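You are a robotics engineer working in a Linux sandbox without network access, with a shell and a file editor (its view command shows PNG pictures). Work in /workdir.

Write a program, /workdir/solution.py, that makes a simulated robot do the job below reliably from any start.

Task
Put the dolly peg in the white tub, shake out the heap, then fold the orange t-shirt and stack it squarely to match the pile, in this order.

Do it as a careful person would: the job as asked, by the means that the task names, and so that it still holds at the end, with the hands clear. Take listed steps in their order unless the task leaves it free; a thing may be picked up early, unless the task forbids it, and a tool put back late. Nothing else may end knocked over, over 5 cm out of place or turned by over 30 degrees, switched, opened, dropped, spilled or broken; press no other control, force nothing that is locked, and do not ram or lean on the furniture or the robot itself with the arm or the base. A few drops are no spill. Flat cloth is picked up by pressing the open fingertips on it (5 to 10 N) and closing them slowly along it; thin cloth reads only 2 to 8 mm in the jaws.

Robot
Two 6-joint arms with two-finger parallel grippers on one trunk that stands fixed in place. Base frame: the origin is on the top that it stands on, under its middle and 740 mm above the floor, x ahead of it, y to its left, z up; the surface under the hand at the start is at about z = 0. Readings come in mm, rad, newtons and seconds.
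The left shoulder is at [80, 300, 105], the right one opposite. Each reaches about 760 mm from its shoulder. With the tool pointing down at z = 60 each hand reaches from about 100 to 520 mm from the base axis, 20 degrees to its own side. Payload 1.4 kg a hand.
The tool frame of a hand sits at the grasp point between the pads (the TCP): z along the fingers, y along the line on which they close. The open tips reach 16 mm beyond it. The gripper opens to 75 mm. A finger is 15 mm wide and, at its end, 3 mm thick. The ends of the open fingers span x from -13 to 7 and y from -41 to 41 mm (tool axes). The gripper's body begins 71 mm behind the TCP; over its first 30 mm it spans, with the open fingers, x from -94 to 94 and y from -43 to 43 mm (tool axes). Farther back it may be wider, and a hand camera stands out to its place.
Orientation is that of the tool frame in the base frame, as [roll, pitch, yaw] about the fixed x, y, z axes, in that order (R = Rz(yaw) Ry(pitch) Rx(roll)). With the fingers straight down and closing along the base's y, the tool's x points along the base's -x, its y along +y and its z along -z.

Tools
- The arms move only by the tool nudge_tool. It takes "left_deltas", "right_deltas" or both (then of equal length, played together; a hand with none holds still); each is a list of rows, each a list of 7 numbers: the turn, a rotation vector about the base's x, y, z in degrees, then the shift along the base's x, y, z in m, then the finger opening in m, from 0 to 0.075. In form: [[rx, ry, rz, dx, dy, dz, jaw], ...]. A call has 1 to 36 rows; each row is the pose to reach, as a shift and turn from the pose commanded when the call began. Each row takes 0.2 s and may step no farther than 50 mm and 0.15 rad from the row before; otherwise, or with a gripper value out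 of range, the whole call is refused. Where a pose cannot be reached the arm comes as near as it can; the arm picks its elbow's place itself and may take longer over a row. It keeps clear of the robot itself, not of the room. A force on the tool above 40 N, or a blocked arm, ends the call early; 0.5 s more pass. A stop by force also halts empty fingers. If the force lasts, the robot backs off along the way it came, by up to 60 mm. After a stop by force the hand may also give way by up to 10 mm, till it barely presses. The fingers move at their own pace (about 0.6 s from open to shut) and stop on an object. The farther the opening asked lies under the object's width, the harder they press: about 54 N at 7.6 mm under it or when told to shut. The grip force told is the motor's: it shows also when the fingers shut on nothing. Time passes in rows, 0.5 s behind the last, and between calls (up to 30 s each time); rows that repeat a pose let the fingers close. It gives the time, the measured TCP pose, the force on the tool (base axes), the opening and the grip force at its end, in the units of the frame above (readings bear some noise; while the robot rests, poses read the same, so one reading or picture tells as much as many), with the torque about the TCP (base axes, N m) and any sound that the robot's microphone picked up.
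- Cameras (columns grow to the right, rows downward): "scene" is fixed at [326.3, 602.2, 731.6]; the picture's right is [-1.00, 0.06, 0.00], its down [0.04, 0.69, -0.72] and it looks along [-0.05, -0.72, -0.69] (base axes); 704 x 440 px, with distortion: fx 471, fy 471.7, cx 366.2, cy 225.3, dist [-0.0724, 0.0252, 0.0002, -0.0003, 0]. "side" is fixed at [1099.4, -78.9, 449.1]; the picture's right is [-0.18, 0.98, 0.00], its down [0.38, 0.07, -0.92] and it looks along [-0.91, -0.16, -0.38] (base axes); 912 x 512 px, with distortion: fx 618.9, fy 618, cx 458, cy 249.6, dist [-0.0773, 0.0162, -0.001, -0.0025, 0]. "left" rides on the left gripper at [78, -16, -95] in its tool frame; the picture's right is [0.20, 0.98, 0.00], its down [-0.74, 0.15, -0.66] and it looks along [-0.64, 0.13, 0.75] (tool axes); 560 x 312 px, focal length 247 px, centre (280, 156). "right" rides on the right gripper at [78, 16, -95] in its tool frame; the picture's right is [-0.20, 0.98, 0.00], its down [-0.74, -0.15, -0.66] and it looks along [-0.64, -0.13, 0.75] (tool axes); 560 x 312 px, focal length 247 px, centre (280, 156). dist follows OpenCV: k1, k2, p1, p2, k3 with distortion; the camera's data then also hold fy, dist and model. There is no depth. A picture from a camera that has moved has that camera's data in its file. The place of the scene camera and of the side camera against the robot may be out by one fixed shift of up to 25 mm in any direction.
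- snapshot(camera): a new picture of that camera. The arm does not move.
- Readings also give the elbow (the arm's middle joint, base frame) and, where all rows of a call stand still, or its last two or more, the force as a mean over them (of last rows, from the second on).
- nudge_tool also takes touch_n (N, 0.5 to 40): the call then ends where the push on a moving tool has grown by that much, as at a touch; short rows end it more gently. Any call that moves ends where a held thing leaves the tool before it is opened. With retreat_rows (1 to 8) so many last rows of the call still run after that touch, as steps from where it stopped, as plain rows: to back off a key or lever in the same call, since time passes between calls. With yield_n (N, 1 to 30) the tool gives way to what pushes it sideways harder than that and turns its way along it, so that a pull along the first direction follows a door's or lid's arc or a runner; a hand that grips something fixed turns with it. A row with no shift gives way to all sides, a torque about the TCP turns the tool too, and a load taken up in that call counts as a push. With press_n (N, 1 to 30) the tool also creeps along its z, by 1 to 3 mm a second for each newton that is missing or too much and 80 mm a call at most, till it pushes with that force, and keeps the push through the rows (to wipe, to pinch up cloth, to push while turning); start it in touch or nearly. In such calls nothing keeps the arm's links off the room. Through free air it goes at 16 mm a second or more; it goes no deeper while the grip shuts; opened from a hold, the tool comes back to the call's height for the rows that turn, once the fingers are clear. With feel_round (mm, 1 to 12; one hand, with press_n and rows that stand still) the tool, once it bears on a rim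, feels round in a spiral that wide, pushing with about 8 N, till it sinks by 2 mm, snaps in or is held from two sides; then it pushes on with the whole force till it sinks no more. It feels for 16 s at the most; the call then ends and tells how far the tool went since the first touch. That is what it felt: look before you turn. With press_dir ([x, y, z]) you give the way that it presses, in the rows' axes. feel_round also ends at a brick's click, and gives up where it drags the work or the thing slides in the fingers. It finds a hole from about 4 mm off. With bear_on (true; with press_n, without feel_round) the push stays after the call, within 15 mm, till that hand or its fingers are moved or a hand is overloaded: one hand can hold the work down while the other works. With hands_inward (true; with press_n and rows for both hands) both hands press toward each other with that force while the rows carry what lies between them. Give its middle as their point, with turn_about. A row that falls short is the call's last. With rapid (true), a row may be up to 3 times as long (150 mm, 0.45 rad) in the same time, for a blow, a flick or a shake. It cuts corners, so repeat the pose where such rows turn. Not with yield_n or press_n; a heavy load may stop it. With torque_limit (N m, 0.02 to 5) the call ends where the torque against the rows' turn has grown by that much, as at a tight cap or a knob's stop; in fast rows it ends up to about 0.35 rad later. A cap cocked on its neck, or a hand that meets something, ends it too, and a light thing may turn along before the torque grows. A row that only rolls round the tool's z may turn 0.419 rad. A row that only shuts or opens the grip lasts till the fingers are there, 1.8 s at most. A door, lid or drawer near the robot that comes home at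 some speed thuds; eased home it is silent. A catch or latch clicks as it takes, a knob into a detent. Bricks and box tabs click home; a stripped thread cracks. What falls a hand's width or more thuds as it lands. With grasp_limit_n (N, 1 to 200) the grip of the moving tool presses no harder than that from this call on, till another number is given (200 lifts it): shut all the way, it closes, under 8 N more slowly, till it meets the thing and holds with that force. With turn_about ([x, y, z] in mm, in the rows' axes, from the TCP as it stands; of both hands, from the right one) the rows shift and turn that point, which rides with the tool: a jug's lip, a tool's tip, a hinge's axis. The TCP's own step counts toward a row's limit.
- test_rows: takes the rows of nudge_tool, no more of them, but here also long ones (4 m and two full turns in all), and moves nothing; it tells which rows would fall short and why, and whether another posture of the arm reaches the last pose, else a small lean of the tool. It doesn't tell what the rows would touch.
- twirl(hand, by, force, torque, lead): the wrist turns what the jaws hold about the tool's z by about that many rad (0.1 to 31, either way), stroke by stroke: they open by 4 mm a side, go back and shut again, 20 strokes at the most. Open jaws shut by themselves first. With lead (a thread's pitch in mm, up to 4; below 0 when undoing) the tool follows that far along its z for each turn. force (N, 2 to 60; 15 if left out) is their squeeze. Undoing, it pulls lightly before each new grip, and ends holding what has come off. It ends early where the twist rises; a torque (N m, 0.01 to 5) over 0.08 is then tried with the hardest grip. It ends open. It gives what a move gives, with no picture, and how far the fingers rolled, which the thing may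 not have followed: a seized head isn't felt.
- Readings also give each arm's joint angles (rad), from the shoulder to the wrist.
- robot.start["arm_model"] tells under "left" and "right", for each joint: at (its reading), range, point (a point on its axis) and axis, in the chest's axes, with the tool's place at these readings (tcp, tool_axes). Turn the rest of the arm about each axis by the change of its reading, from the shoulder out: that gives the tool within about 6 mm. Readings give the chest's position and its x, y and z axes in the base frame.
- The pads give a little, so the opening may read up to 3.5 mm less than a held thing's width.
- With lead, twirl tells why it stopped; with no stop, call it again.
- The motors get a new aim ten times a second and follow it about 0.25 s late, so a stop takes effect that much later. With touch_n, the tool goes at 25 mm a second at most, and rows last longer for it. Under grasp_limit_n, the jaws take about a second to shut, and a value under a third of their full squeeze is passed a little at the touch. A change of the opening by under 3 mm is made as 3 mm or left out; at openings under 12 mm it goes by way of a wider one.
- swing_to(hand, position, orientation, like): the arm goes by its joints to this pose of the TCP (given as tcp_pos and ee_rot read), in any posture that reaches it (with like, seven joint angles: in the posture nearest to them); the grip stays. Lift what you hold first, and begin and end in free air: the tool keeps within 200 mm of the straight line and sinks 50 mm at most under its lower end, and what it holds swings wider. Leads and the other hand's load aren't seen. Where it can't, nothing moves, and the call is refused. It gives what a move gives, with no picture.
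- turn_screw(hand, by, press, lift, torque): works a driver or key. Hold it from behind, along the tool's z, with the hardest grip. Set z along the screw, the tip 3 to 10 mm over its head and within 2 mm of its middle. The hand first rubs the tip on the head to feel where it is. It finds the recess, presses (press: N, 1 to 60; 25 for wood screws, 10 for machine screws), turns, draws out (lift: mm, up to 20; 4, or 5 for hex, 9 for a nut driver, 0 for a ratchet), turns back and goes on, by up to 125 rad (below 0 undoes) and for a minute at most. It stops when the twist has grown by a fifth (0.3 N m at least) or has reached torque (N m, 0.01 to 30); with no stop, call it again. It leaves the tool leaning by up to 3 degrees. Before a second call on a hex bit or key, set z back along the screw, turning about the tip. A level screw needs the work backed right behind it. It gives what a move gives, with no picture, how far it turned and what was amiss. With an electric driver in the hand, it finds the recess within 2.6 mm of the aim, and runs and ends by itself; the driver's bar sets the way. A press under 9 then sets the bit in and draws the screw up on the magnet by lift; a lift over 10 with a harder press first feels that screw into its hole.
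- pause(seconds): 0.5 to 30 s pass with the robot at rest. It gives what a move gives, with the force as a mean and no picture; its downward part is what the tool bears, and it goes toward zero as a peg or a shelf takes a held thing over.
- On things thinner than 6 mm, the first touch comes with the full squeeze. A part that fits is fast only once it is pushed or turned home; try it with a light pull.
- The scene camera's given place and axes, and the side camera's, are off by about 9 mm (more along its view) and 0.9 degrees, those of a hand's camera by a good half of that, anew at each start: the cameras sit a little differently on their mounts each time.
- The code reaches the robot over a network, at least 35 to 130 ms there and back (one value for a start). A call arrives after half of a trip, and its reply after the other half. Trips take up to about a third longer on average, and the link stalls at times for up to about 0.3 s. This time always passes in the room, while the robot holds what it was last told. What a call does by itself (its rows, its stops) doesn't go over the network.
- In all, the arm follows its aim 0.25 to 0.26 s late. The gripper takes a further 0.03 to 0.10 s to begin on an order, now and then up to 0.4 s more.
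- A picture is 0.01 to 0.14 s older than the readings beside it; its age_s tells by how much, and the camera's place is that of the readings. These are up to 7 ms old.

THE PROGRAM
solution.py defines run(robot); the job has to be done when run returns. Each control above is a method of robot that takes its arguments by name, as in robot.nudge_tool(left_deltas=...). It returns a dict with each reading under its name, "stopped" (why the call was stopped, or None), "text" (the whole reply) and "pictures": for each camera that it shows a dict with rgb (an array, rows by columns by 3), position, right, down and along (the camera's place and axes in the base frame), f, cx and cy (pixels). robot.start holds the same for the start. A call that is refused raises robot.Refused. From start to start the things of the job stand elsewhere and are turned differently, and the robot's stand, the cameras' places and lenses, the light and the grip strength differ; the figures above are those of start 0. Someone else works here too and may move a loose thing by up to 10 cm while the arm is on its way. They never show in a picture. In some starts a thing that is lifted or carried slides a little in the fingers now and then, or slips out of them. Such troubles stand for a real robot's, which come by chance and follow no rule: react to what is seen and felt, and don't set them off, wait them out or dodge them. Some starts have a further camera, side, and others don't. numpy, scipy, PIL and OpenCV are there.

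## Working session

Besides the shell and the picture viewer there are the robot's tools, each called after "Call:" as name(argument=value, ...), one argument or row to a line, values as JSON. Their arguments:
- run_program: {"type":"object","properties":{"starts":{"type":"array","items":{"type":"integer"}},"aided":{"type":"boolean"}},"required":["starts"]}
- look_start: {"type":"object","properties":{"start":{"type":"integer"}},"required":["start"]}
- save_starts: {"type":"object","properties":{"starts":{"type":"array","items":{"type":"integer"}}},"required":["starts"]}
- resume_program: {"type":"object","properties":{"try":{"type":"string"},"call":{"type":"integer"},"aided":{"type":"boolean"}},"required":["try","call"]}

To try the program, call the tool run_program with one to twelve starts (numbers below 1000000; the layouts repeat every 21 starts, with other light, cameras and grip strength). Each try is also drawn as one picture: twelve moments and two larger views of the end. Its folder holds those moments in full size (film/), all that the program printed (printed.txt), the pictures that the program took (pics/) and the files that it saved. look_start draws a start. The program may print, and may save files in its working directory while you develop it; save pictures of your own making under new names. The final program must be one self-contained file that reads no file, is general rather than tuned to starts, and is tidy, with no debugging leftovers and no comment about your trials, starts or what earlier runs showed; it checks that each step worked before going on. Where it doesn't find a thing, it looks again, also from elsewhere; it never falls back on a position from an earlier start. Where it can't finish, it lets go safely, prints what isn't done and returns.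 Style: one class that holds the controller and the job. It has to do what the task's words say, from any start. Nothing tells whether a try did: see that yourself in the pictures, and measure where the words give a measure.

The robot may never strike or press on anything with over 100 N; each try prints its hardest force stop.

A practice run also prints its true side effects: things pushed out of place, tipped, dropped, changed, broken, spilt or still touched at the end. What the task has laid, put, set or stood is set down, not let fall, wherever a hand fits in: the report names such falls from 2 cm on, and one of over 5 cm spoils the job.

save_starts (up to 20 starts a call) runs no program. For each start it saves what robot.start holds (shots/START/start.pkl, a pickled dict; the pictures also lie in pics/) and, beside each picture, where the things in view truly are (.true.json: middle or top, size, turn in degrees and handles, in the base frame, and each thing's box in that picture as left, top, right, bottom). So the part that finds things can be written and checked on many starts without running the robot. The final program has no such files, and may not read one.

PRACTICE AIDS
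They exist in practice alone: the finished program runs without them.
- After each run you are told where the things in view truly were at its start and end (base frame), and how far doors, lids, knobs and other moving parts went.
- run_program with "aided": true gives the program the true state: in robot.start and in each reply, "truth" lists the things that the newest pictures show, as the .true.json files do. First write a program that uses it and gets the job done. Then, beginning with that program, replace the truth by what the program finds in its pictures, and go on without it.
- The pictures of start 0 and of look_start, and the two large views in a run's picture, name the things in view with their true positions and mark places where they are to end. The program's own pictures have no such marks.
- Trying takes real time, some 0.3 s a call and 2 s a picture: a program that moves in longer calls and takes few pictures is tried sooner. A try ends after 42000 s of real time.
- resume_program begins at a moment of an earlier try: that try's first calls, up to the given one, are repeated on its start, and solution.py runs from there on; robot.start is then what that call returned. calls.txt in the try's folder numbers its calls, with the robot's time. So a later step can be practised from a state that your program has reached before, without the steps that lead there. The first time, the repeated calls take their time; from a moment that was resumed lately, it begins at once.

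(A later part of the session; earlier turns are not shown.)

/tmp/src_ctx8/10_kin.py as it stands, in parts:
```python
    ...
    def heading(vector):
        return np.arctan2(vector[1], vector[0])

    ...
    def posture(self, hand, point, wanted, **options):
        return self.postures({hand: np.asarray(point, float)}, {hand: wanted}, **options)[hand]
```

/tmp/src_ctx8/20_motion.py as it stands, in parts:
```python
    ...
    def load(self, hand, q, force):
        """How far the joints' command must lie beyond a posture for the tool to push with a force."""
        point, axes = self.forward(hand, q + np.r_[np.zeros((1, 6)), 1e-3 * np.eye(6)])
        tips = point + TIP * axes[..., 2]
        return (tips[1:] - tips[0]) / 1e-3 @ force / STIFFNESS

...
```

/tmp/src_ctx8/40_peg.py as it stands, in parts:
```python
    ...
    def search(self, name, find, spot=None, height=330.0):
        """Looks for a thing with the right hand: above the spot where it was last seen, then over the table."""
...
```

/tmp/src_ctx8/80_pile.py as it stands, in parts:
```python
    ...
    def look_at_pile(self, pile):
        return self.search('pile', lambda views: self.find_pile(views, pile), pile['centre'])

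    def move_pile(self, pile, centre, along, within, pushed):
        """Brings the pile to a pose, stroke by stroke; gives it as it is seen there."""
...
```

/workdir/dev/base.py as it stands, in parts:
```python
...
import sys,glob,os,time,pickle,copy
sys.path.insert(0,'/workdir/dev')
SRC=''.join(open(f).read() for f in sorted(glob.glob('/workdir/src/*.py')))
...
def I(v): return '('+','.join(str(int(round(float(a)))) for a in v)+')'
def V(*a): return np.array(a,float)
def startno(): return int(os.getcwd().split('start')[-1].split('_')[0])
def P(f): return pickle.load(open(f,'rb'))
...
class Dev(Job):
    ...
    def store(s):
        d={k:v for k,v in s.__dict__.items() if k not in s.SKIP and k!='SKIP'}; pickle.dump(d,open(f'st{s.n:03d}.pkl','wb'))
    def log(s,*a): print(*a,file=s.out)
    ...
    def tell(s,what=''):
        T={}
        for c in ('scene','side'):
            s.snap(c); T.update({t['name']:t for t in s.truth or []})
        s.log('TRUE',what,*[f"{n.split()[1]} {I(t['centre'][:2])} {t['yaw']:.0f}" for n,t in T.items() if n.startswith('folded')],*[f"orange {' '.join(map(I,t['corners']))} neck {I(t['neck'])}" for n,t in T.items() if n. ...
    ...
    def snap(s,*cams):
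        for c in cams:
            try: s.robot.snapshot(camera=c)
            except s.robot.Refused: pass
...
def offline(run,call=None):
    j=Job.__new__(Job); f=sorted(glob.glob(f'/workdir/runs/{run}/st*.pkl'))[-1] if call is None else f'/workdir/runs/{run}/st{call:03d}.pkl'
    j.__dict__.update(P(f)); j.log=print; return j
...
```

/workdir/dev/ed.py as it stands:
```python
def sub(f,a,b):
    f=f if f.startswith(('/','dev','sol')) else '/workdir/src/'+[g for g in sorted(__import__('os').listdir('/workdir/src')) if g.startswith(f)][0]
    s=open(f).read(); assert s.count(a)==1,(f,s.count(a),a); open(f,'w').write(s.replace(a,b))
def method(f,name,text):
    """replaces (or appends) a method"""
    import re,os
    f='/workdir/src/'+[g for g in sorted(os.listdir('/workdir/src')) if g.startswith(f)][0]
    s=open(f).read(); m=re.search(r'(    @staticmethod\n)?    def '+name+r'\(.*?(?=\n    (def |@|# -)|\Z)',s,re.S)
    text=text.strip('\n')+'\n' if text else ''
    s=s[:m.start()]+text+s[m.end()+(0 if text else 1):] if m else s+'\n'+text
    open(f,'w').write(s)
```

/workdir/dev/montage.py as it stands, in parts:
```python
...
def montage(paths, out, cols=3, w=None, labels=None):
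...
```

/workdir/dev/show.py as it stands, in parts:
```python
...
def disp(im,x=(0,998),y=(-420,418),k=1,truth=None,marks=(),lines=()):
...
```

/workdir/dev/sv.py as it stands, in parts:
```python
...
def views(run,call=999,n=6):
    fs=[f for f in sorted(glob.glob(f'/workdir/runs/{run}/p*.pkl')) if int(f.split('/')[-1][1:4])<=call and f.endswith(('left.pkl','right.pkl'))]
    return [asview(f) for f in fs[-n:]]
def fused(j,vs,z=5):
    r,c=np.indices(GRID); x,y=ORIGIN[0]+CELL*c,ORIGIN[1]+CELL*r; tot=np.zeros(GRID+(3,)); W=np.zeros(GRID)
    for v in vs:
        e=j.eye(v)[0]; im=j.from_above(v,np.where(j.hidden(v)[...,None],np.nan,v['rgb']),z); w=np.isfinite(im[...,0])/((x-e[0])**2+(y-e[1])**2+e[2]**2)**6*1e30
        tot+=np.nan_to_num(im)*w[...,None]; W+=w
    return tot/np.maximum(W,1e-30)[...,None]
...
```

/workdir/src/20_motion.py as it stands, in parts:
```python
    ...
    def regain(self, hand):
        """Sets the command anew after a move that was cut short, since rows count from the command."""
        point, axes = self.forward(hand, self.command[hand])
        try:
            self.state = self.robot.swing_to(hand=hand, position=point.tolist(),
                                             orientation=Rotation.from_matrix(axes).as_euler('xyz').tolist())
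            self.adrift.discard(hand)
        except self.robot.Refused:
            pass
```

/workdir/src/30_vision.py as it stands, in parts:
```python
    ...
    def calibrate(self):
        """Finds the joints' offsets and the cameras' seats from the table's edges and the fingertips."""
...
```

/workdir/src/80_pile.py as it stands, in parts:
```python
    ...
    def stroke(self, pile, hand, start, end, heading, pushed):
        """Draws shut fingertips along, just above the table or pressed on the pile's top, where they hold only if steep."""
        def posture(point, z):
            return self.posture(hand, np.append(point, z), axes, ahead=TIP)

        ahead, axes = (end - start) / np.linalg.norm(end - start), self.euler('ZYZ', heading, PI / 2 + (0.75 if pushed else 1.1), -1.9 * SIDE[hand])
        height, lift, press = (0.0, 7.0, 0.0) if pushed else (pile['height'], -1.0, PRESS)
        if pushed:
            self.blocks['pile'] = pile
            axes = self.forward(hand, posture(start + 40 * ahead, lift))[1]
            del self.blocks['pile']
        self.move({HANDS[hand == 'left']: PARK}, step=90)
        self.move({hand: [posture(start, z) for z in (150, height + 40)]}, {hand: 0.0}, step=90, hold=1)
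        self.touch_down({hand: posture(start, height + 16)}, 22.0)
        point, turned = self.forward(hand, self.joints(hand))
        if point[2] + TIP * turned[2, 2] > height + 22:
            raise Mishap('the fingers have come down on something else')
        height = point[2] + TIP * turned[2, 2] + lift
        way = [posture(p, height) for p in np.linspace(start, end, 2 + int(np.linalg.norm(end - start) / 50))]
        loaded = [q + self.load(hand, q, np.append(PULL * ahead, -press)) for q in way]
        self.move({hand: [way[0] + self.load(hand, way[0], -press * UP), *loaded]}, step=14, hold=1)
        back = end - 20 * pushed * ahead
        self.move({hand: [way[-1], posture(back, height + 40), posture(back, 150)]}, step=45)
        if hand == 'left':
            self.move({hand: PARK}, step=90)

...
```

View /workdir/view/a.png

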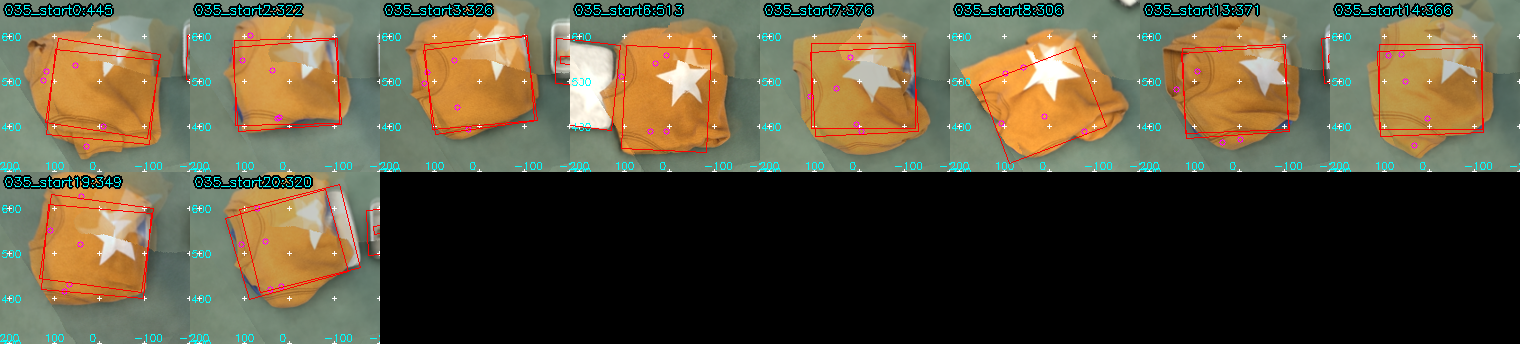

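```bash
cd /workdir; for k in 0 2 3 5 6 7 8 13 14 19 20; do echo $k $(ls runs/035_start$k/*side.png 2>/dev/null | wc -l) $(grep -E "^(RELEASE|HUNG)" runs/035_start$k/log.txt | tr '\n' ';'); done; ls runs/035_start19/*.png | tr '\n' ' ' | sed 's#runs/035_start19/##g' | cut -c1-3000; sed -n '/LOOK 321/,/LOOK 349/p' runs/035_start19/log.txt | cut -c1-200 | grep -v "> "
```

```text
0 40 HUNG 116 shake_out 542;RELEASE 124 shake_out;HUNG 152 spread 356;RELEASE 154 spread;HUNG 193 tuck_left 445;RELEASE 195 tuck_left;RELEASE 218 tuck_right;RELEASE 430 lay_on;
2 33 HUNG 111 shake_out 517;RELEASE 119 shake_out;HUNG 147 spread 352;RELEASE 149 spread;HUNG 186 tuck_left 421;RELEASE 188 tuck_left;RELEASE 211 tuck_right;RELEASE 307 lay_on;
3 34 HUNG 105 shake_out 465;RELEASE 113 shake_out;HUNG 141 spread 347;RELEASE 143 spread;HUNG 180 tuck_left 434;RELEASE 182 tuck_left;RELEASE 205 tuck_right;RELEASE 311 lay_on;
5 18 HUNG 105 shake_out 463;RELEASE 113 shake_out;HUNG 141 spread 353;RELEASE 143 spread;HUNG 181 tuck_left 457;RELEASE 183 tuck_left;RELEASE 206 tuck_right;
6 43 HUNG 110 shake_out 539;RELEASE 118 shake_out;HUNG 147 spread 356;RELEASE 149 spread;RELEASE 182 put_down;HUNG 209 tuck_left 368;RELEASE 211 tuck_left;RELEASE 234 tuck_right;RELEASE 498 lay_on;
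7 37 HUNG 106 shake_out 530;RELEASE 114 shake_out;HUNG 141 spread 334;RELEASE 143 spread;RELEASE 176 put_down;HUNG 204 tuck_left 427;RELEASE 206 tuck_left;RELEASE 229 tuck_right;RELEASE 361 lay_on;
8 28 HUNG 107 shake_out 520;RELEASE 115 shake_out;HUNG 143 spread 347;RELEASE 145 spread;HUNG 182 tuck_left 424;RELEASE 184 tuck_left;RELEASE 207 tuck_right;RELEASE 291 lay_on;
13 34 HUNG 125 shake_out 520;RELEASE 133 shake_out;HUNG 161 spread 350;RELEASE 163 spread;HUNG 199 tuck_left 378;RELEASE 201 tuck_left;RELEASE 224 tuck_right;RELEASE 356 lay_on;
14 27 HUNG 105 shake_out 466;RELEASE 113 shake_out;HUNG 140 spread 330;RELEASE 142 spread;HUNG 182 tuck_left 421;RELEASE 184 tuck_left;RELEASE 207 tuck_right;RELEASE 351 lay_on;
19 33 HUNG 111 shake_out 526;RELEASE 119 shake_out;RELEASE 143 put_down;HUNG 170 spread 329;RELEASE 172 spread;HUNG 209 tuck_left 389;RELEASE 211 tuck_left;RELEASE 234 tuck_right;RELEASE 334 lay_on;
20 24 HUNG 107 shake_out 529;RELEASE 115 shake_out;HUNG 142 spread 333;RELEASE 144 spread;HUNG 180 tuck_left 410;RELEASE 182 tuck_left;RELEASE 205 tuck_right;RELEASE 305 lay_on;
film.png p003_left.png p004_right.png p006_left.png p007_right.png p009_left.png p010_right.png p012_left.png p013_right.png p015_left.png p016_right.png p018_left.png p019_right.png p021_left.png p022_right.png p024_right.png p026_right.png p028_right.png p030_right.png p033_right.png p041_right.png p043_right.png p052_right.png p054_right.png p056_right.png p058_right.png p060_right.png p062_right.png p064_right.png p066_right.png p068_left.png p069_right.png p071_left.png p072_right.png p074_left.png p075_right.png p076_side.png p079_left.png p087_right.png p089_right.png p112_side.png p120_scene.png p126_left.png p127_right.png p129_left.png p130_right.png p132_left.png p133_right.png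 p134_side.png p136_left.png p137_right.png p144_scene.png p149_left.png p150_right.png p152_left.png p153_right.png p155_left.png p156_right.png p157_side.png p159_left.png p160_right.png p171_side.png p173_scene.png p178_left.png p179_right.png p181_left.png p182_right.png p184_left.png p185_right.png p186_side.png p188_left.png p189_right.png p191_left.png p192_right.png p194_left.png p195_right.png p196_side.png p198_left.png p199_right.png p210_side.png p212_scene.png p217_left.png p218_right.png p220_left.png p221_right.png p223_left.png p224_right.png p225_side.png p227_left.png p228_right.png p235_scene.png p240_left.png p241_right.png p243_left.png p244_right.png p246_left.png p247_right.png p248_side.png p254_scene.png p255_side.png p258_right.png p260_right.png p262_right.png p264_right.png p266_right.png p268_right.png p274_scene.png p275_side.png p278_right.png p280_right.png p286_scene.png p287_side.png p290_right.png p292_right.png p294_right.png p296_right.png p298_right.png p300_right.png p306_scene.png p307_side.png p310_right.png p312_right.png p314_left.png p315_right.png p317_left.png p318_right.png p320_left.png p321_right.png p322_side.png p324_left.png p325_right.png p331_side.png p335_scene.png p338_scene.png p339_side.png p342_left.png p343_right.png p345_left.png p346_right.png p348_left.png p349_right.png p350_side.png p352_right.png p354_right.png p358_scene.png p359_side.png p362_right.png p364_right.png p368_scene.png p369_side.png p372_right.png p374_right.png p378_scene.png p379_side.png p382_right.png p384_right.png p391_scene.png p392_side.png p394_right.png p396_right.png p402_scene.png p403_side.png p406_right.png p408_right.png p415_scene.png p416_side.png p418_right.png p420_right.png p426_scene.png p427_side.png p430_right.png p432_right.png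 p438_scene.png p439_side.png p442_right.png p444_right.png p450_scene.png p451_side.png p454_right.png p456_right.png p462_scene.png p463_side.png p466_right.png p468_right.png p474_scene.png p475_side.png p478_right.png p480_right.png p486_scene.png p487_side.png p490_right.png p492_right.png p498_scene.png p499_side.png p502_right.png p504_right.png p510_scene.png p511_side.png p514_right.png p516_right.png p517_scene.png p518_side.png 
LOOK 321 attempt
    own (177,-176,5) (333,-207,2) (251,107,11) (272,115,6) neck (264,201,5) open 0.52 top 33.0 box (179,-191,18) (365,-202,5) (351,197,8) (194,198,11)
[323] pinch<take_line t=453/2427  |l (181,2,59) e(-2,3,-11) F(1,1,1) w=74.6 |r (336,-11,66) e(-2,-2,-4) F(1,0,2) w=74.8
    refind left (170,-5) (2,0)
    refind right (352,-5) (2,-1)
[326] pinch<take_line t=455/2430  |l (185,-5,45) e(0,-4,-5) F(0,-1,2) w=36.2 |r (343,-10,47) e(2,0,-3) F(0,-1,2) w=35.8
[327] pinch<take_line t=457/2442  |l (183,-1,22) e(4,-14,16) F(-3,-1,18) w=36.0 |r (342,-11,16) e(4,6,12) F(-1,1,8) w=35.8
[328] pinch<take_line t=458/2451  |l (183,-2,23) e(4,-14,13) F(-2,0,10) w=36.0 |r (342,-11,16) e(4,6,13) F(-1,0,8) w=35.8
[329] pinch<take_line t=464/2551  |l (187,0,23) e(7,-12,13) F(0,-1,8) w=3.2 |r (339,-15,17) e(1,2,13) F(1,-1,10) w=4.4
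[330] pinch<take_line t=465/2560  |l (187,2,31) e(1,3,-9) F(-1,-1,-2) w=3.0 |r (342,-11,35) e(2,-1,-5) F(1,0,-2) w=4.2
LAY (505,7) 83 147
[332] lay_on<lay_on t=475/2674  |l (420,-13,145) e(6,65,74) F(0,0,0) w=2.8 |r (569,-42,149) e(3,69,77) F(0,0,1) w=3.6
[333] lay_on<lay_on t=477/2703  |l (419,-77,72) e(5,1,0) F(-4,6,0) w=2.8 |r (564,-108,75) e(-2,2,3) F(-1,1,1) w=3.6
[334] settle<lay_on t=478/2721  |l (418,-77,74) e(4,1,2) F(-4,6,-1) w=2.8 |r (567,-110,72) e(2,1,1) F(0,1,2) w=3.6
RELEASE 334 lay_on
[336] release<release t=480/2738  |l (416,-78,72) e(1,0,1) F(-3,2,1) w=34.8 |r (570,-109,70) e(4,2,-2) F(-8,-1,-1) w=34.8
[337] release<release t=481/2761  |l (396,-84,129) e(2,2,-7) F(-1,1,-1) w=34.8 |r (587,-120,139) e(3,3,2) F(6,1,4) w=34.8
TRUE laid blue (505,7) -5 white (522,6) -8 orange (582,-120,52) (624,85,54) (394,106,30) (415,-91,57) neck (550,108,43)
[340] rise<survey t=483/2771  |l (397,-87,163) e(3,-2,-7) F(0,0,-2) w=34.8 |r (593,-121,158) e(9,2,-12) F(2,2,-2) w=34.8
[341] survey<survey t=486/2774  |l (256,77,217) e(-3,2,-8) F(2,-1,1) w=0.0 |r (444,-7,220) e(4,1,-6) F(5,2,3) w=0.0
[344] survey<survey t=488/2777  |l (381,228,295) e(-4,-2,-15) F(-1,0,-3) w=0.0 |r (334,-212,300) e(-5,2,-5) F(0,1,2) w=0.0
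[347] survey<survey t=491/2779  |l (334,245,356) e(-1,-1,-5) F(0,0,2) w=0.0 |r (334,-115,327) e(-1,0,-11) F(-1,0,-1) w=0.0
LOOK 349 stack
```

```bash
cd /workdir; cat > dev/crop.py <<'EOF'
"""crop.py out cols size half x,y,z run:call... : crops of side/scene pictures round a point"""
import sys; sys.path.insert(0,'/workdir/dev')
from base import *
out,cols,size,half=sys.argv[1],int(sys.argv[2]),int(sys.argv[3]),float(sys.argv[4]); c=np.array(eval(sys.argv[5]),float); ims=[]
for a in sys.argv[6:]:
    run,call=a.split(':')[:2]; cam=(a.split(':')+['side'])[2]
    f=[f for f in sorted(glob.glob(f'/workdir/runs/{run}/p*_{cam}.pkl')) if int(f.split('/')[-1][1:4])>=int(call)][0]; p=P(f)
    d=c-np.array(p['position']); z=d@p['along']; u,v=p['cx']+p['f']*d@p['right']/z,p['cy']+p['f']*d@p['down']/z; r=p['f']*half/z; k=size/(2*r); H=int(size*float(os.environ.get('A',0.75)))
    im=cv2.warpAffine(p['rgb'][...,::-1].copy(),np.float32([[k,0,size/2-k*u],[0,k,H/2-k*v]]),(size,H),flags=cv2.INTER_CUBIC)
    cv2.putText(im,run[4:]+':'+f.split('/')[-1][1:4],(4,14),0,0.45,(255,255,0),1); ims.append(im)
ims+=[0*ims[0]]*(-len(ims)%cols); cv2.imwrite(out,np.vstack([np.hstack(ims[i:i+cols]) for i in range(0,len(ims),cols)]))
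EOF
python3 dev/crop.py view/a.png 4 400 190 490,0,50 035_start2:322 035_start3:326 035_start19:349 035_start20:320 035_start7:376 035_start14:366 035_start13:371 035_start8:306 035_start2:307:scene 035_start3:311:scene 035_start19:334:scene 035_start20:305:scene
```

```text
(no output)
```

View /workdir/view/a.png

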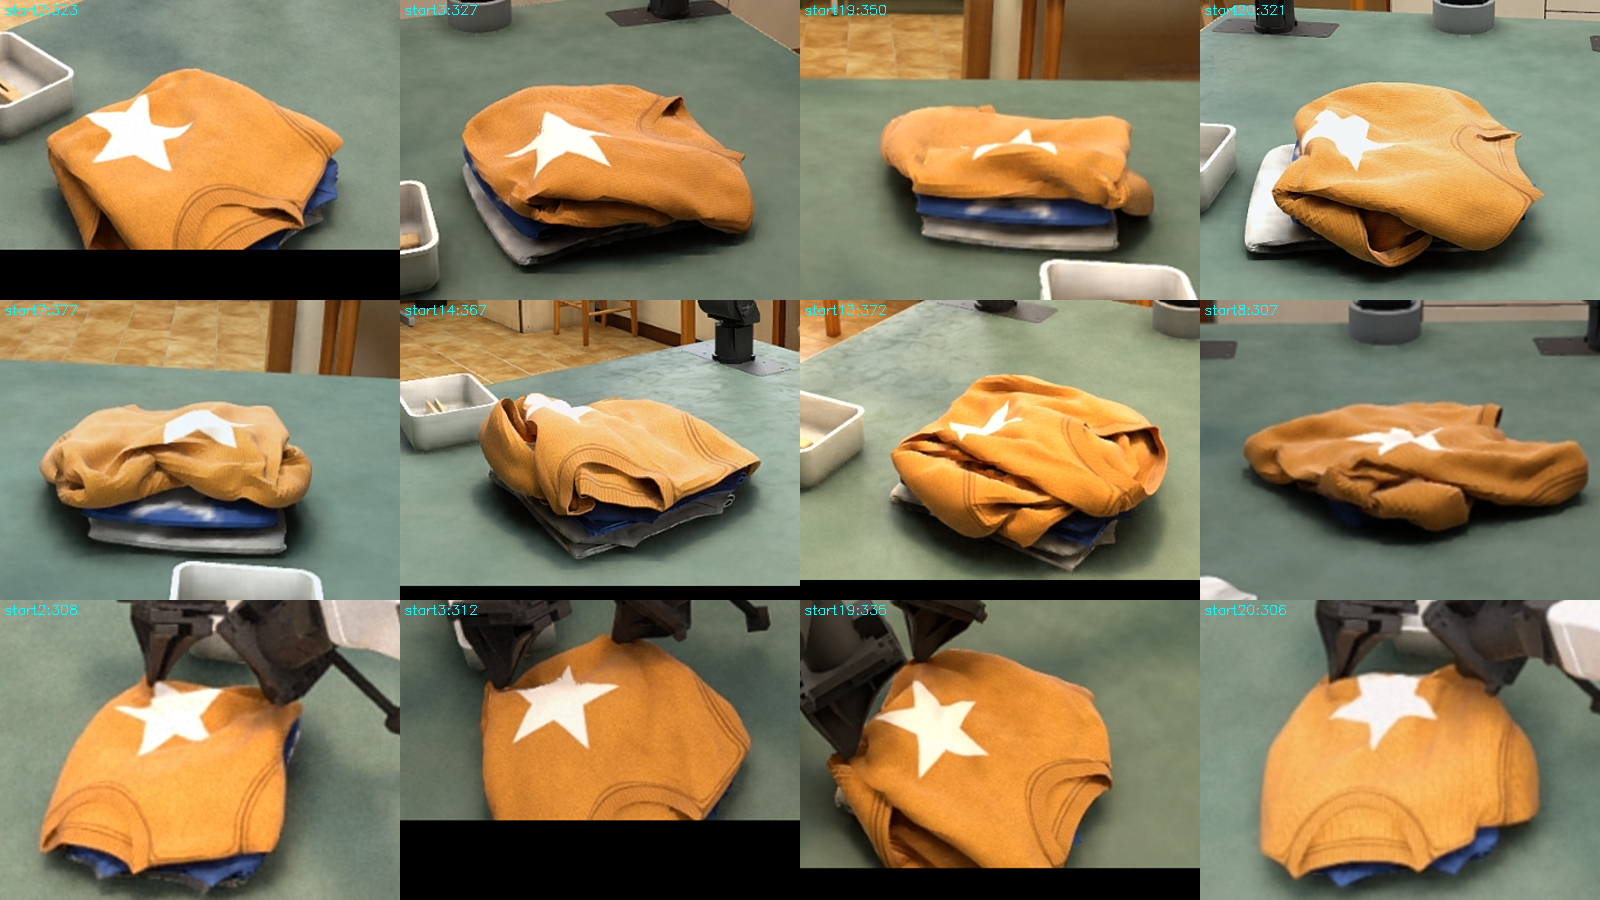

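```bash
cd /workdir; sed -n '/LOOK 322/,/^\[372\]/p' runs/035_start2/log.txt | grep -v -E "search|rise" | cut -c1-150 | head -50; python3 dev/crop.py view/a.png 4 400 230 600,0,30 035_start2:330:scene 035_start2:340:scene 035_start2:350:scene 035_start2:395:scene
```

```text
LOOK 322 stack
    own (419,23,50) (602,86,4) (525,37,46) (417,27,53) neck (546,104,43) open 0.31 top 81.0 box (408,-100,51) (589,-108,59) (595,107,24) (389,87,54)
STROKE left pile (506,1) 99 (230,224) at (345,51) by (138,1) heading -37
[328] stroke<stroke t=437/2699  |r (228,-370,338) e(-6,3,2) F(1,2,2) w=0.0
[329] stroke<stroke t=439/2700  |l (328,56,41) e(-5,0,-8) F(0,0,1) w=0.0
[330] touch_down<stroke t=441/2702  |l (334,51,18) e(2,-5,15) F(-5,4,8) w=0.0
[331] stroke<stroke t=445/2733  |l (479,57,41) e(-3,-3,3) F(-5,2,2) w=0.0
[332] stroke<stroke t=447/2741  |l (453,53,163) e(2,-3,4) F(0,1,-2) w=0.0
[333] stroke<stroke t=449/2743  |l (236,369,349) e(3,-4,13) F(0,-1,-3) w=0.0
TRUE  orange (592,-176,57) (717,2,23) (538,100,53) (450,-77,55) neck (676,24,43)
STROKE right pile (584,-38) 63 (247,224) at (409,-48) by (123,-44) heading 31
[340] stroke<stroke t=456/2752  |l (228,368,340) e(-6,-5,5) F(0,0,-2) w=0.0
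[341] stroke<stroke t=458/2754  |r (390,-47,39) e(-5,3,-9) F(0,-1,2) w=0.0
[342] touch_down<stroke t=460/2756  |r (395,-45,11) e(-1,5,9) F(-3,-1,5) w=0.0
[343] stroke<stroke t=464/2788  |r (524,-98,27) e(-3,2,0) F(-5,-1,3) w=0.0
[344] stroke<stroke t=466/2791  |r (502,-87,167) e(2,-1,9) F(0,-1,-1) w=0.0
TRUE  white (589,-1) 22 blue (636,6) -3 orange (545,-92,52) (727,-121,57) (753,94,22) (548,96,54) neck (707,95,43)
STROKE right pile (648,-29) 85 (232,180) at (521,2) by (113,-25) heading 31
[352] stroke<stroke t=473/2801  |l (228,368,342) e(-5,-5,6) F(0,0,-2) w=0.0
[353] stroke<stroke t=475/2803  |r (506,-1,48) e(-3,2,-2) F(0,1,2) w=0.0
[354] touch_down<stroke t=477/2819  |r (518,7,35) e(9,10,31) F(-2,0,6) w=0.0
TRUE  white (591,1) 21 blue (639,7) -4 orange (556,-99,55) (728,-122,57) (758,93,23) (553,99,54) neck (711,95,43)
STROKE right pile (652,-13) 85 (232,210) at (507,-4) by (117,-20) heading 31
[362] stroke<stroke t=484/2828  |l (228,368,342) e(-6,-5,7) F(0,-1,-2) w=0.0
[363] stroke<stroke t=486/2830  |r (492,-10,39) e(-4,-1,-11) F(1,0,1) w=0.0
[364] touch_down<stroke t=488/2840  |r (507,0,35) e(11,9,31) F(-2,-1,6) w=0.0
TRUE  white (594,2) 20 blue (642,8) -5 orange (558,-98,55) (730,-122,57) (762,93,23) (550,94,45) neck (714,95,43)
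STROKE right pile (655,-6) 84 (233,224) at (504,11) by (120,-25) heading 32
[372] stroke<stroke t=495/2850  |l (228,368,343) e(-6,-5,7) F(0,-1,-1) w=0.0
```

View /workdir/view/a.png

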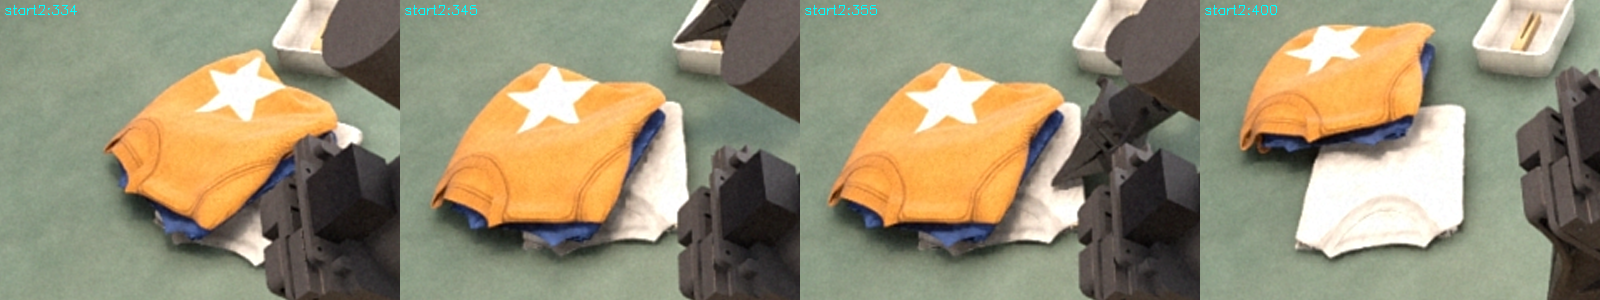

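```bash
cd /workdir; for k in 0 6 7 8 13; do echo == $k; sed -n '1,/^LAY/p' runs/035_start$k/log.txt | grep -E "^(STROKE|TRUE|HOME)" | sed -e 's/ orange.*//' -e 's/STROKE right pile//' -e 's/heading/h/' | awk '/^TRUE/{printf " => %s\n",substr($0,6);next}{printf "%s",$0}' | cut -c1-130; done
```

```text
== 0
HOME (813,-168) 87 (222,188) (813,-168) 87 (222,188) at (756,-153) by (-57,108) h 12 =>  blue (752,-90) -20 white (757,-96) -23
 (757,-82) 72 (220,186) at (692,-103) by (-107,67) h 17 =>  blue (661,-61) -50 white (664,-73) -53
 (661,-50) 42 (221,182) at (664,24) by (-110,107) h 28 =>  blue (595,43) -23 white (600,36) -26
 (598,55) 70 (209,184) at (596,83) by (-108,-9) h 36 =>  blue (500,31) -14 white (513,27) -16
 (497,40) 77 (218,186) at (473,91) by (-40,-44) h 43 =>  blue (471,-7) -5 white (488,-8) -7
 (469,-2) 85 (223,186) at (432,16) by (4,-15) h 40 =>  blue (472,-15) -4 white (488,-15) -6
 (472,-10) 88 (224,184) at (460,-20) by (-9,14) h 35 =>  blue (472,-14) -4 white (489,-14) -6
 (472,-9) 89 (222,183) at (448,-47) by (0,-16) h 33 =>  blue (469,-25) -2 white (485,-25) -5
 (469,-21) 90 (224,184) at (438,-53) by (-8,16) h 33 =>  blue (469,-25) -2 white (485,-25) -5
 (467,-21) 89 (222,184) at (450,-58) by (-4,17) h 32 =>  blue (468,-11) -4 white (486,-11) -7
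 (467,-11) 87 (214,183) at (460,-4) by (9,-14) h 36 =>  blue (472,-18) -4 white (489,-19) -6
 (473,-13) 90 (224,184) at (457,-59) by (-11,13) h 31 =>  blue (465,-7) -6 white (485,-8) -9
== 6
HOME (776,-142) 98 (225,184) (776,-142) 98 (225,184) at (713,-85) by (-64,110) h 18 =>  blue (695,-69) -6 white (709,-72) -9
 (705,-66) 87 (204,184) at (652,-44) by (-110,62) h 23 =>  blue (575,-44) -31 white (702,-73) -10
 (585,-36) 62 (223,179) at (650,-5) by (-110,91) h 27 =>  blue (473,33) -20 white (599,28) 0
 (478,35) 69 (214,181) at (405,-5) by (91,-110) h 41 =>  blue (496,-37) 26 white (602,25) 9
 (508,-34) 28 (226,184) at (478,-78) by (53,-1) h 28 =>  blue (543,-38) 30 white (633,38) 22
 (552,-33) 29 (214,190) at (614,-9) by (-47,92) h 28 =>  blue (486,58) 19 white (589,119) 12
 (494,55) 23 (200,176) at (440,33) by (96,-110) h 41 =>  blue (534,-27) 59 white (608,107) 25
 (543,-21) 61 (220,183) at (624,10) by (-96,96) h 29 =>  blue (440,74) 56 white (523,204) 22
 (452,76) 61 (218,179) at (381,53) by (110,-110) h 48 =>  blue (539,-36) 67 white (523,204) 22
 (546,-29) 70 (218,183) at (620,13) by (-97,66) h 29 =>  blue (444,23) 76 white (498,232) -6
 (451,24) 76 (212,177) at (391,-17) by (84,-95) h 41 =>  blue (522,-81) 78 white (498,232) -6
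 (525,-75) 81 (212,173) at (553,-33) by (-65,104) h 28 =>  blue (464,22) 81 white (498,232) -6
 (480,14) 83 (208,174) at (425,-37) by (20,-41) h 36 =>  blue (480,-24) 84 white (498,232) -6
 (482,-17) 87 (210,177) at (538,43) by (-22,31) h 36 =>  blue (461,7) 87 white (498,232) -6
== 7
HOME (741,-184) 109 (219,180) (741,-184) 109 (219,180) at (707,-153) by (-44,110) h 13 =>  blue (708,-89) 10 white (710,-88) 7
 (703,-89) 102 (210,177) at (662,-64) by (-108,93) h 21 =>  blue (618,-4) 12 white (621,-2) 9
 (616,-2) 104 (215,179) at (602,0) by (-110,43) h 29 =>  blue (528,29) 14 white (532,30) 12
 (524,31) 103 (217,184) at (534,-18) by (-54,-27) h 31 =>  blue (487,3) 5 white (495,4) 3
 (483,6) 95 (219,183) at (520,-38) by (-8,-13) h 30 =>  blue (484,-3) 3 white (494,-1) 1
 (481,1) 94 (219,183) at (534,-51) by (-10,-12) h 28 =>  blue (481,-7) 1 white (493,-7) -1
 (478,-3) 92 (220,181) at (452,-51) by (-9,12) h 32 =>  blue (477,2) -2 white (491,1) -4
 (472,4) 89 (216,182) at (434,-39) by (7,-16) h 35 =>  blue (477,-11) 3 white (489,-9) 0
== 8
HOME (786,-212) 118 (224,190) (786,-212) 118 (224,190) at (751,-151) by (-74,101) h 12 =>  blue (693,-113) 30 white (777,-209) 25
 (712,-115) 124 (213,183) at (701,-134) by (-75,110) h 15 =>  blue (626,-31) 28 white (777,-209) 25
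 (638,-36) 120 (204,174) at (630,-81) by (-109,16) h 21 =>  blue (526,-17) 26 white (777,-209) 25
 (538,-22) 116 (207,173) at (520,-90) by (-89,37) h 25 =>  blue (447,15) 21 white (777,-209) 25
== 13
HOME (729,-281) 96 (221,186) (729,-281) 96 (221,186) at (721,-345) by (-1,110) h -4 =>  blue (741,-165) 3 white (749,-166) 0
 (739,-183) 94 (211,182) at (731,-212) by (-18,110) h 7 =>  blue (730,-62) -3 white (741,-65) -5
 (734,-76) 87 (222,187) at (678,-55) by (-107,110) h 22 =>  blue (629,41) -5 white (643,38) -7
 (628,19) 83 (201,188) at (622,42) by (-110,-15) h 31 =>  blue (532,18) -3 white (545,14) -6
 (529,10) 85 (221,186) at (530,43) by (-65,-7) h 36 =>  blue (486,6) 6 white (492,6) 3
 (485,-2) 96 (225,186) at (501,-45) by (-18,5) h 30 =>  blue (476,9) 4 white (483,9) 2
```

```bash
cd /workdir; for k in 8 6 20 7 2 0; do echo == $k; sed -n '/^STROKE/,/^LAY/p' runs/035_start$k/log.txt | grep -E "^(STROKE|TRUE)|stroke.*\|r" | sed -e 's/ orange.*//' -e 's/t=[0-9/]*//' -e 's/w=0.0//' | awk '/^STROKE/{n++} n<=3' | grep -E "STROKE|TRUE|touch_down|F\(" | awk '/^STROKE/{m=0; printf "%s %s %s %s %s | ", $4,$8,$10,$11,$12; next} /^TRUE/{print " => " $3,$4,$6,$7; next} {m++; if(m==2||m==3) printf "%s %s %s; ", $4,$5,$6}'; done
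```

```text
== 8
(786,-212) (751,-151) (-74,101) heading 12 | (742,-155,71) e(2,-2,24) F(1,0,3); (657,-51,43) e(26,-3,27) F(3,-1,2);  => (693,-113) 30 (777,-209) 25
(712,-115) (701,-134) (-75,110) heading 15 | (692,-132,74) e(0,3,25) F(1,0,2); (590,-23,40) e(4,-1,11) F(4,0,1);  => (626,-31) 28 (777,-209) 25
(638,-36) (630,-81) (-109,16) heading 21 | (621,-78,48) e(-2,5,-3) F(7,1,0); (508,-71,33) e(35,7,29) F(7,1,5);  => (526,-17) 26 (777,-209) 25
== 6
(776,-142) (713,-85) (-64,110) heading 18 | (703,-86,71) e(0,2,23) F(-1,-1,2); (637,14,53) e(33,-10,38) F(5,-1,6);  => (695,-69) -6 (709,-72) -9
(705,-66) (652,-44) (-110,62) heading 23 | (646,-45,73) e(2,2,24) F(0,-1,2); (516,9,38) e(17,1,9) F(7,2,3);  => (575,-44) -31 (702,-73) -10
(585,-36) (650,-5) (-110,91) heading 27 | (642,-8,70) e(0,1,21) F(-2,-2,0); (532,79,55) e(33,1,30) F(8,2,6);  => (473,33) -20 (599,28) 0
== 20
(792,-204) (718,-173) (-82,109) heading 11 | (713,-174,54) e(4,0,5) F(7,1,2); (633,-70,49) e(40,-9,42) F(7,-1,8);  => (718,-115) 19 (723,-114) 16
(714,-126) (698,-143) (-36,110) heading 14 | (691,-145,53) e(1,1,4) F(7,1,3); (658,-39,49) e(38,-10,47) F(2,-2,6);  => (692,-16) 13 (702,-44) 12
(690,-33) (645,-10) (-110,60) heading 26 | (637,-6,54) e(0,7,4) F(7,3,3); (534,45,50) e(44,7,42) F(8,1,7);  => (601,34) 16 (615,6) 15
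== 7
(741,-184) (707,-153) (-44,110) heading 13 | (700,-156,47) e(2,-2,-2) F(8,1,2); (658,-50,45) e(37,-11,48) F(6,-1,8);  => (708,-89) 10 (710,-88) 7
(703,-89) (662,-64) (-108,93) heading 21 | (655,-63,48) e(0,4,-1) F(8,2,3); (555,23,46) e(45,1,43) F(7,0,6);  => (618,-4) 12 (621,-2) 9
(616,-2) (602,0) (-110,43) heading 29 | (593,1,49) e(-3,5,-1) F(6,4,4); (496,37,46) e(48,10,40) F(6,1,7);  => (528,29) 14 (532,30) 12
== 2
(769,-244) (746,-187) (-66,108) heading 9 | (738,-190,67) e(3,-2,19) F(4,1,2); (669,-84,55) e(34,-11,41) F(5,-2,4);  => (705,-135) 25 (716,-133) 23
(709,-135) (696,-106) (-72,110) heading 17 | (690,-104,58) e(2,5,9) F(4,0,3); (622,-6,55) e(39,-10,45) F(9,0,7);  => (647,-40) 28 (660,-39) 25
(650,-40) (618,-33) (-107,96) heading 26 | (612,-31,58) e(1,5,8) F(6,2,4); (513,58,56) e(43,5,41) F(7,1,7);  => (556,47) 28 (570,48) 26
== 0
(813,-168) (756,-153) (-57,108) heading 12 | (747,-156,68) e(3,-2,21) F(1,0,2); (687,-51,53) e(35,-11,46) F(1,-3,3);  => (752,-90) -20 (757,-96) -23
(757,-82) (692,-103) (-107,67) heading 17 | (687,-107,60) e(3,-1,11) F(3,1,2); (582,-43,54) e(42,0,39) F(8,0,7);  => (661,-61) -50 (664,-73) -53
(661,-50) (664,24) (-110,107) heading 28 | (653,28,64) e(-2,7,15) F(4,2,2); (544,124,56) e(32,2,44) F(0,-3,5);  => (595,43) -23 (600,36) -26
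```

```bash
cd /workdir; for k in 2 3 19 20 6 7 8 0 14 13; do echo "== $k $(grep LAY runs/035_start$k/log.txt)"; grep -A1 -E "^LOOK" runs/035_start$k/log.txt | grep own | tail -2 | cut -c1-110; done; cat > /tmp/v.py <<'EOF'
import sys; sys.path.insert(0,'/workdir/dev')
from sv import *
ims=[]
for a in sys.argv[1:]:
    run,call=a.split(':'); j=offline(run); vs=views(run,int(call),2)
    ims.append(disp(fused(j,vs,50),(330,660),(-170,190),1.1,vs[-1]['truth'],[],[]))
montage(ims,'/workdir/view/a.png',4,None,sys.argv[1:])
EOF
python3 /tmp/v.py 035_start2:327 035_start3:331 035_start19:354 035_start20:325
```

```text
== 2 LAY (490,4) 94 143
    own (220,-182,2) (314,-215,2) (284,93,1) (225,126,4) neck (291,204,2) open 0.52 top 30.0 box (165,-189,6) 
    own (419,23,50) (602,86,4) (525,37,46) (417,27,53) neck (546,104,43) open 0.31 top 81.0 box (408,-100,51) 
== 3 LAY (497,0) 98 123
    own (154,-183,2) (248,-169,8) (241,164,3) (268,108,2) neck (272,223,2) open 0.5 top 33.0 box (325,-181,2) 
    own (394,24,43) (547,55,56) (520,115,43) (443,48,49) neck (496,123,40) open 0.35 top 84.0 box (431,-114,54
== 19 LAY (505,7) 83 147
    own (177,-176,5) (333,-207,2) (251,107,11) (272,115,6) neck (264,201,5) open 0.52 top 33.0 box (179,-191,1
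    own (415,77,35) (626,39,7) (519,42,47) (432,67,58) neck (550,108,43) open 0.34 top 84.0 box (582,-120,52) 
== 20 LAY (515,-3) 105 134
    own (225,-198,2) (355,-204,1) (251,112,5) (297,141,1) neck (276,210,4) open 0.53 top 31.0 box (204,-213,10
    own (426,17,45) (599,72,37) (526,54,48) (419,43,44) neck (521,106,43) open 0.32 top 83.0 box (464,-103,62)
== 6 LAY (466,8) 89 159
    own (194,-139,2) (361,-236,8) (284,50,1) (252,111,10) neck (351,138,11) open 0.49 top 34.0 box (350,-251,3
    own (389,6,30) (557,7,22) (541,31,22) (389,43,35) neck (512,107,9) open 0.4 top 68.0 box (358,-110,35) (61
== 7 LAY (472,-8) 94 128
    own (190,-181,6) (305,-166,2) (281,126,10) (268,126,1) neck (269,220,12) open 0.5 top 45.0 box (341,-185,6
    own (389,-4,43) (554,19,43) (485,52,52) (404,7,52) neck (467,109,35) open 0.34 top 89.0 box (401,-138,49) 
== 8 LAY (459,7) 110 127
    own (154,-168,9) (296,-168,10) (279,142,1) (261,140,1) neck (263,209,5) open 0.47 top 39.0 box (162,-186,2
    own (389,-78,10) (532,57,19) (517,98,9) (423,10,28) neck (407,107,22) open 0.38 top 72.0 box (422,-164,17)
== 0 LAY (464,-4) 85 153
    own (199,-175,14) (271,-164,5) (326,144,1) (251,104,1) neck (278,212,14) open 0.47 top 51.0 box (331,-188,
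    own (401,-8,43) (535,53,43) (522,117,8) (355,28,23) neck (503,125,51) open 0.34 top 89.0 box (537,-124,54)
== 14 LAY (472,-7) 92 106
    own (174,-161,10) (322,-101,2) (281,158,5) (269,129,2) neck (275,222,5) open 0.44 top 47.0 box (180,-167,6
    own (418,4,43) (559,63,44) (499,54,44) (357,33,10) neck (558,90,53) open 0.34 top 103.0 box (417,-114,46) 
== 13 LAY (474,-2) 94 105
    own (216,-152,2) (311,-143,2) (297,157,1) (276,121,7) neck (267,234,2) open 0.43 top 49.0 box (178,-163,19
    own (364,38,27) (572,45,23) (523,93,59) (372,-3,45) neck (483,139,59) open 0.33 top 95.0 box (421,-106,55)
```

View /workdir/view/a.png

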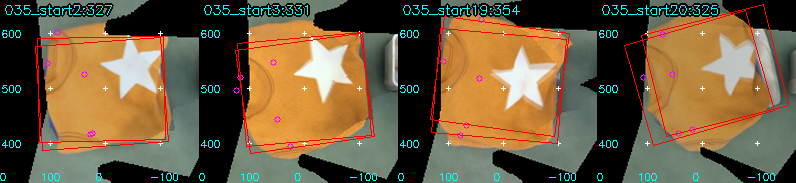

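```bash
cd /workdir; cat > /tmp/e3.py <<'EOF'
import sys; sys.path.insert(0,'/workdir/dev')
from ed import *
sub('80',"height, lift, press = (0.0, 7.0, 0.0) if pushed else (pile['height'], -1.0, PRESS)","height, force = (0.0, np.zeros(3)) if pushed else (pile['height'], self.P['press'] * np.append(0.3 * ahead, -1))")
sub('80',"posture(start + 40 * ahead, lift)","posture(start + 40 * ahead, 3.0)")
sub('80',"height = point[2] + TIP * turned[2, 2] + lift","height = point[2] + TIP * turned[2, 2] - 1")
sub('80',"self.load(hand, q, np.append(PULL * ahead, -press))","self.load(hand, q, force)")
sub('80',"self.load(hand, way[0], -press * UP)","self.load(hand, way[0], force * UP)")
sub('80',"(0.75 if pushed else 1.1)","(self.P['pitch'] if pushed else 1.1)")
EOF
python3 /tmp/e3.py; cp solution.py /tmp/full035.py; cat > solution.py <<'EOF'
import sys,traceback; sys.path.insert(0,'/workdir/dev')
from base import *
def run(robot):
    j=Dev(robot); k=startno(); j.P=dict(press=13 if k<21 else 9,pitch=0.75 if k%2 else 0.55); j.log('P',j.P); print(j.P)
    try:
        j.calibrate(); j.search('tub',j.find_tub); home=j.look_at_pile(j.search('pile',j.find_pile,V(700,-200))); j.home=j.blocks['pile']=home; j.log('HOME',I(home['centre']),round(np.degrees(home['along'])),I([home['length'],home['width']])); j.tell()
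        p=j.move_pile(home,V(395,20),PI/2,25,False); j.log('BACK')
        j.move_pile(p,home['centre'],home['along'],22,True)
    except Exception as e: print(j.n,repr(e)); j.log(traceback.format_exc()); j.snap('scene','side')
    j.store()
EOF
cat > dev/strokes.sh <<'EOF'
#!/bin/bash
# strokes.sh run starts...
r=$1; shift; for k in "$@"; do echo "== $k $(grep -m1 '^P' /workdir/runs/${r}_start$k/log.txt | cut -c1-80)"; grep -E "^(STROKE|TRUE|HOME|BACK)" /workdir/runs/${r}_start$k/log.txt | sed -e 's/ orange.*//' -e 's/STROKE \(.\)[a-z]* pile/\1/' -e 's/ heading.*//' -e 's/ ([0-9]*,[0-9]*) at/ at/' -e 's/blue/b/' -e 's/white/w/' | awk '/^TRUE/{printf " =>%s\n",substr($0,6);next}{printf "%s ",$0}' | cut -c1-120; done
EOF
chmod +x dev/strokes.sh
```

```text
(no output)
```

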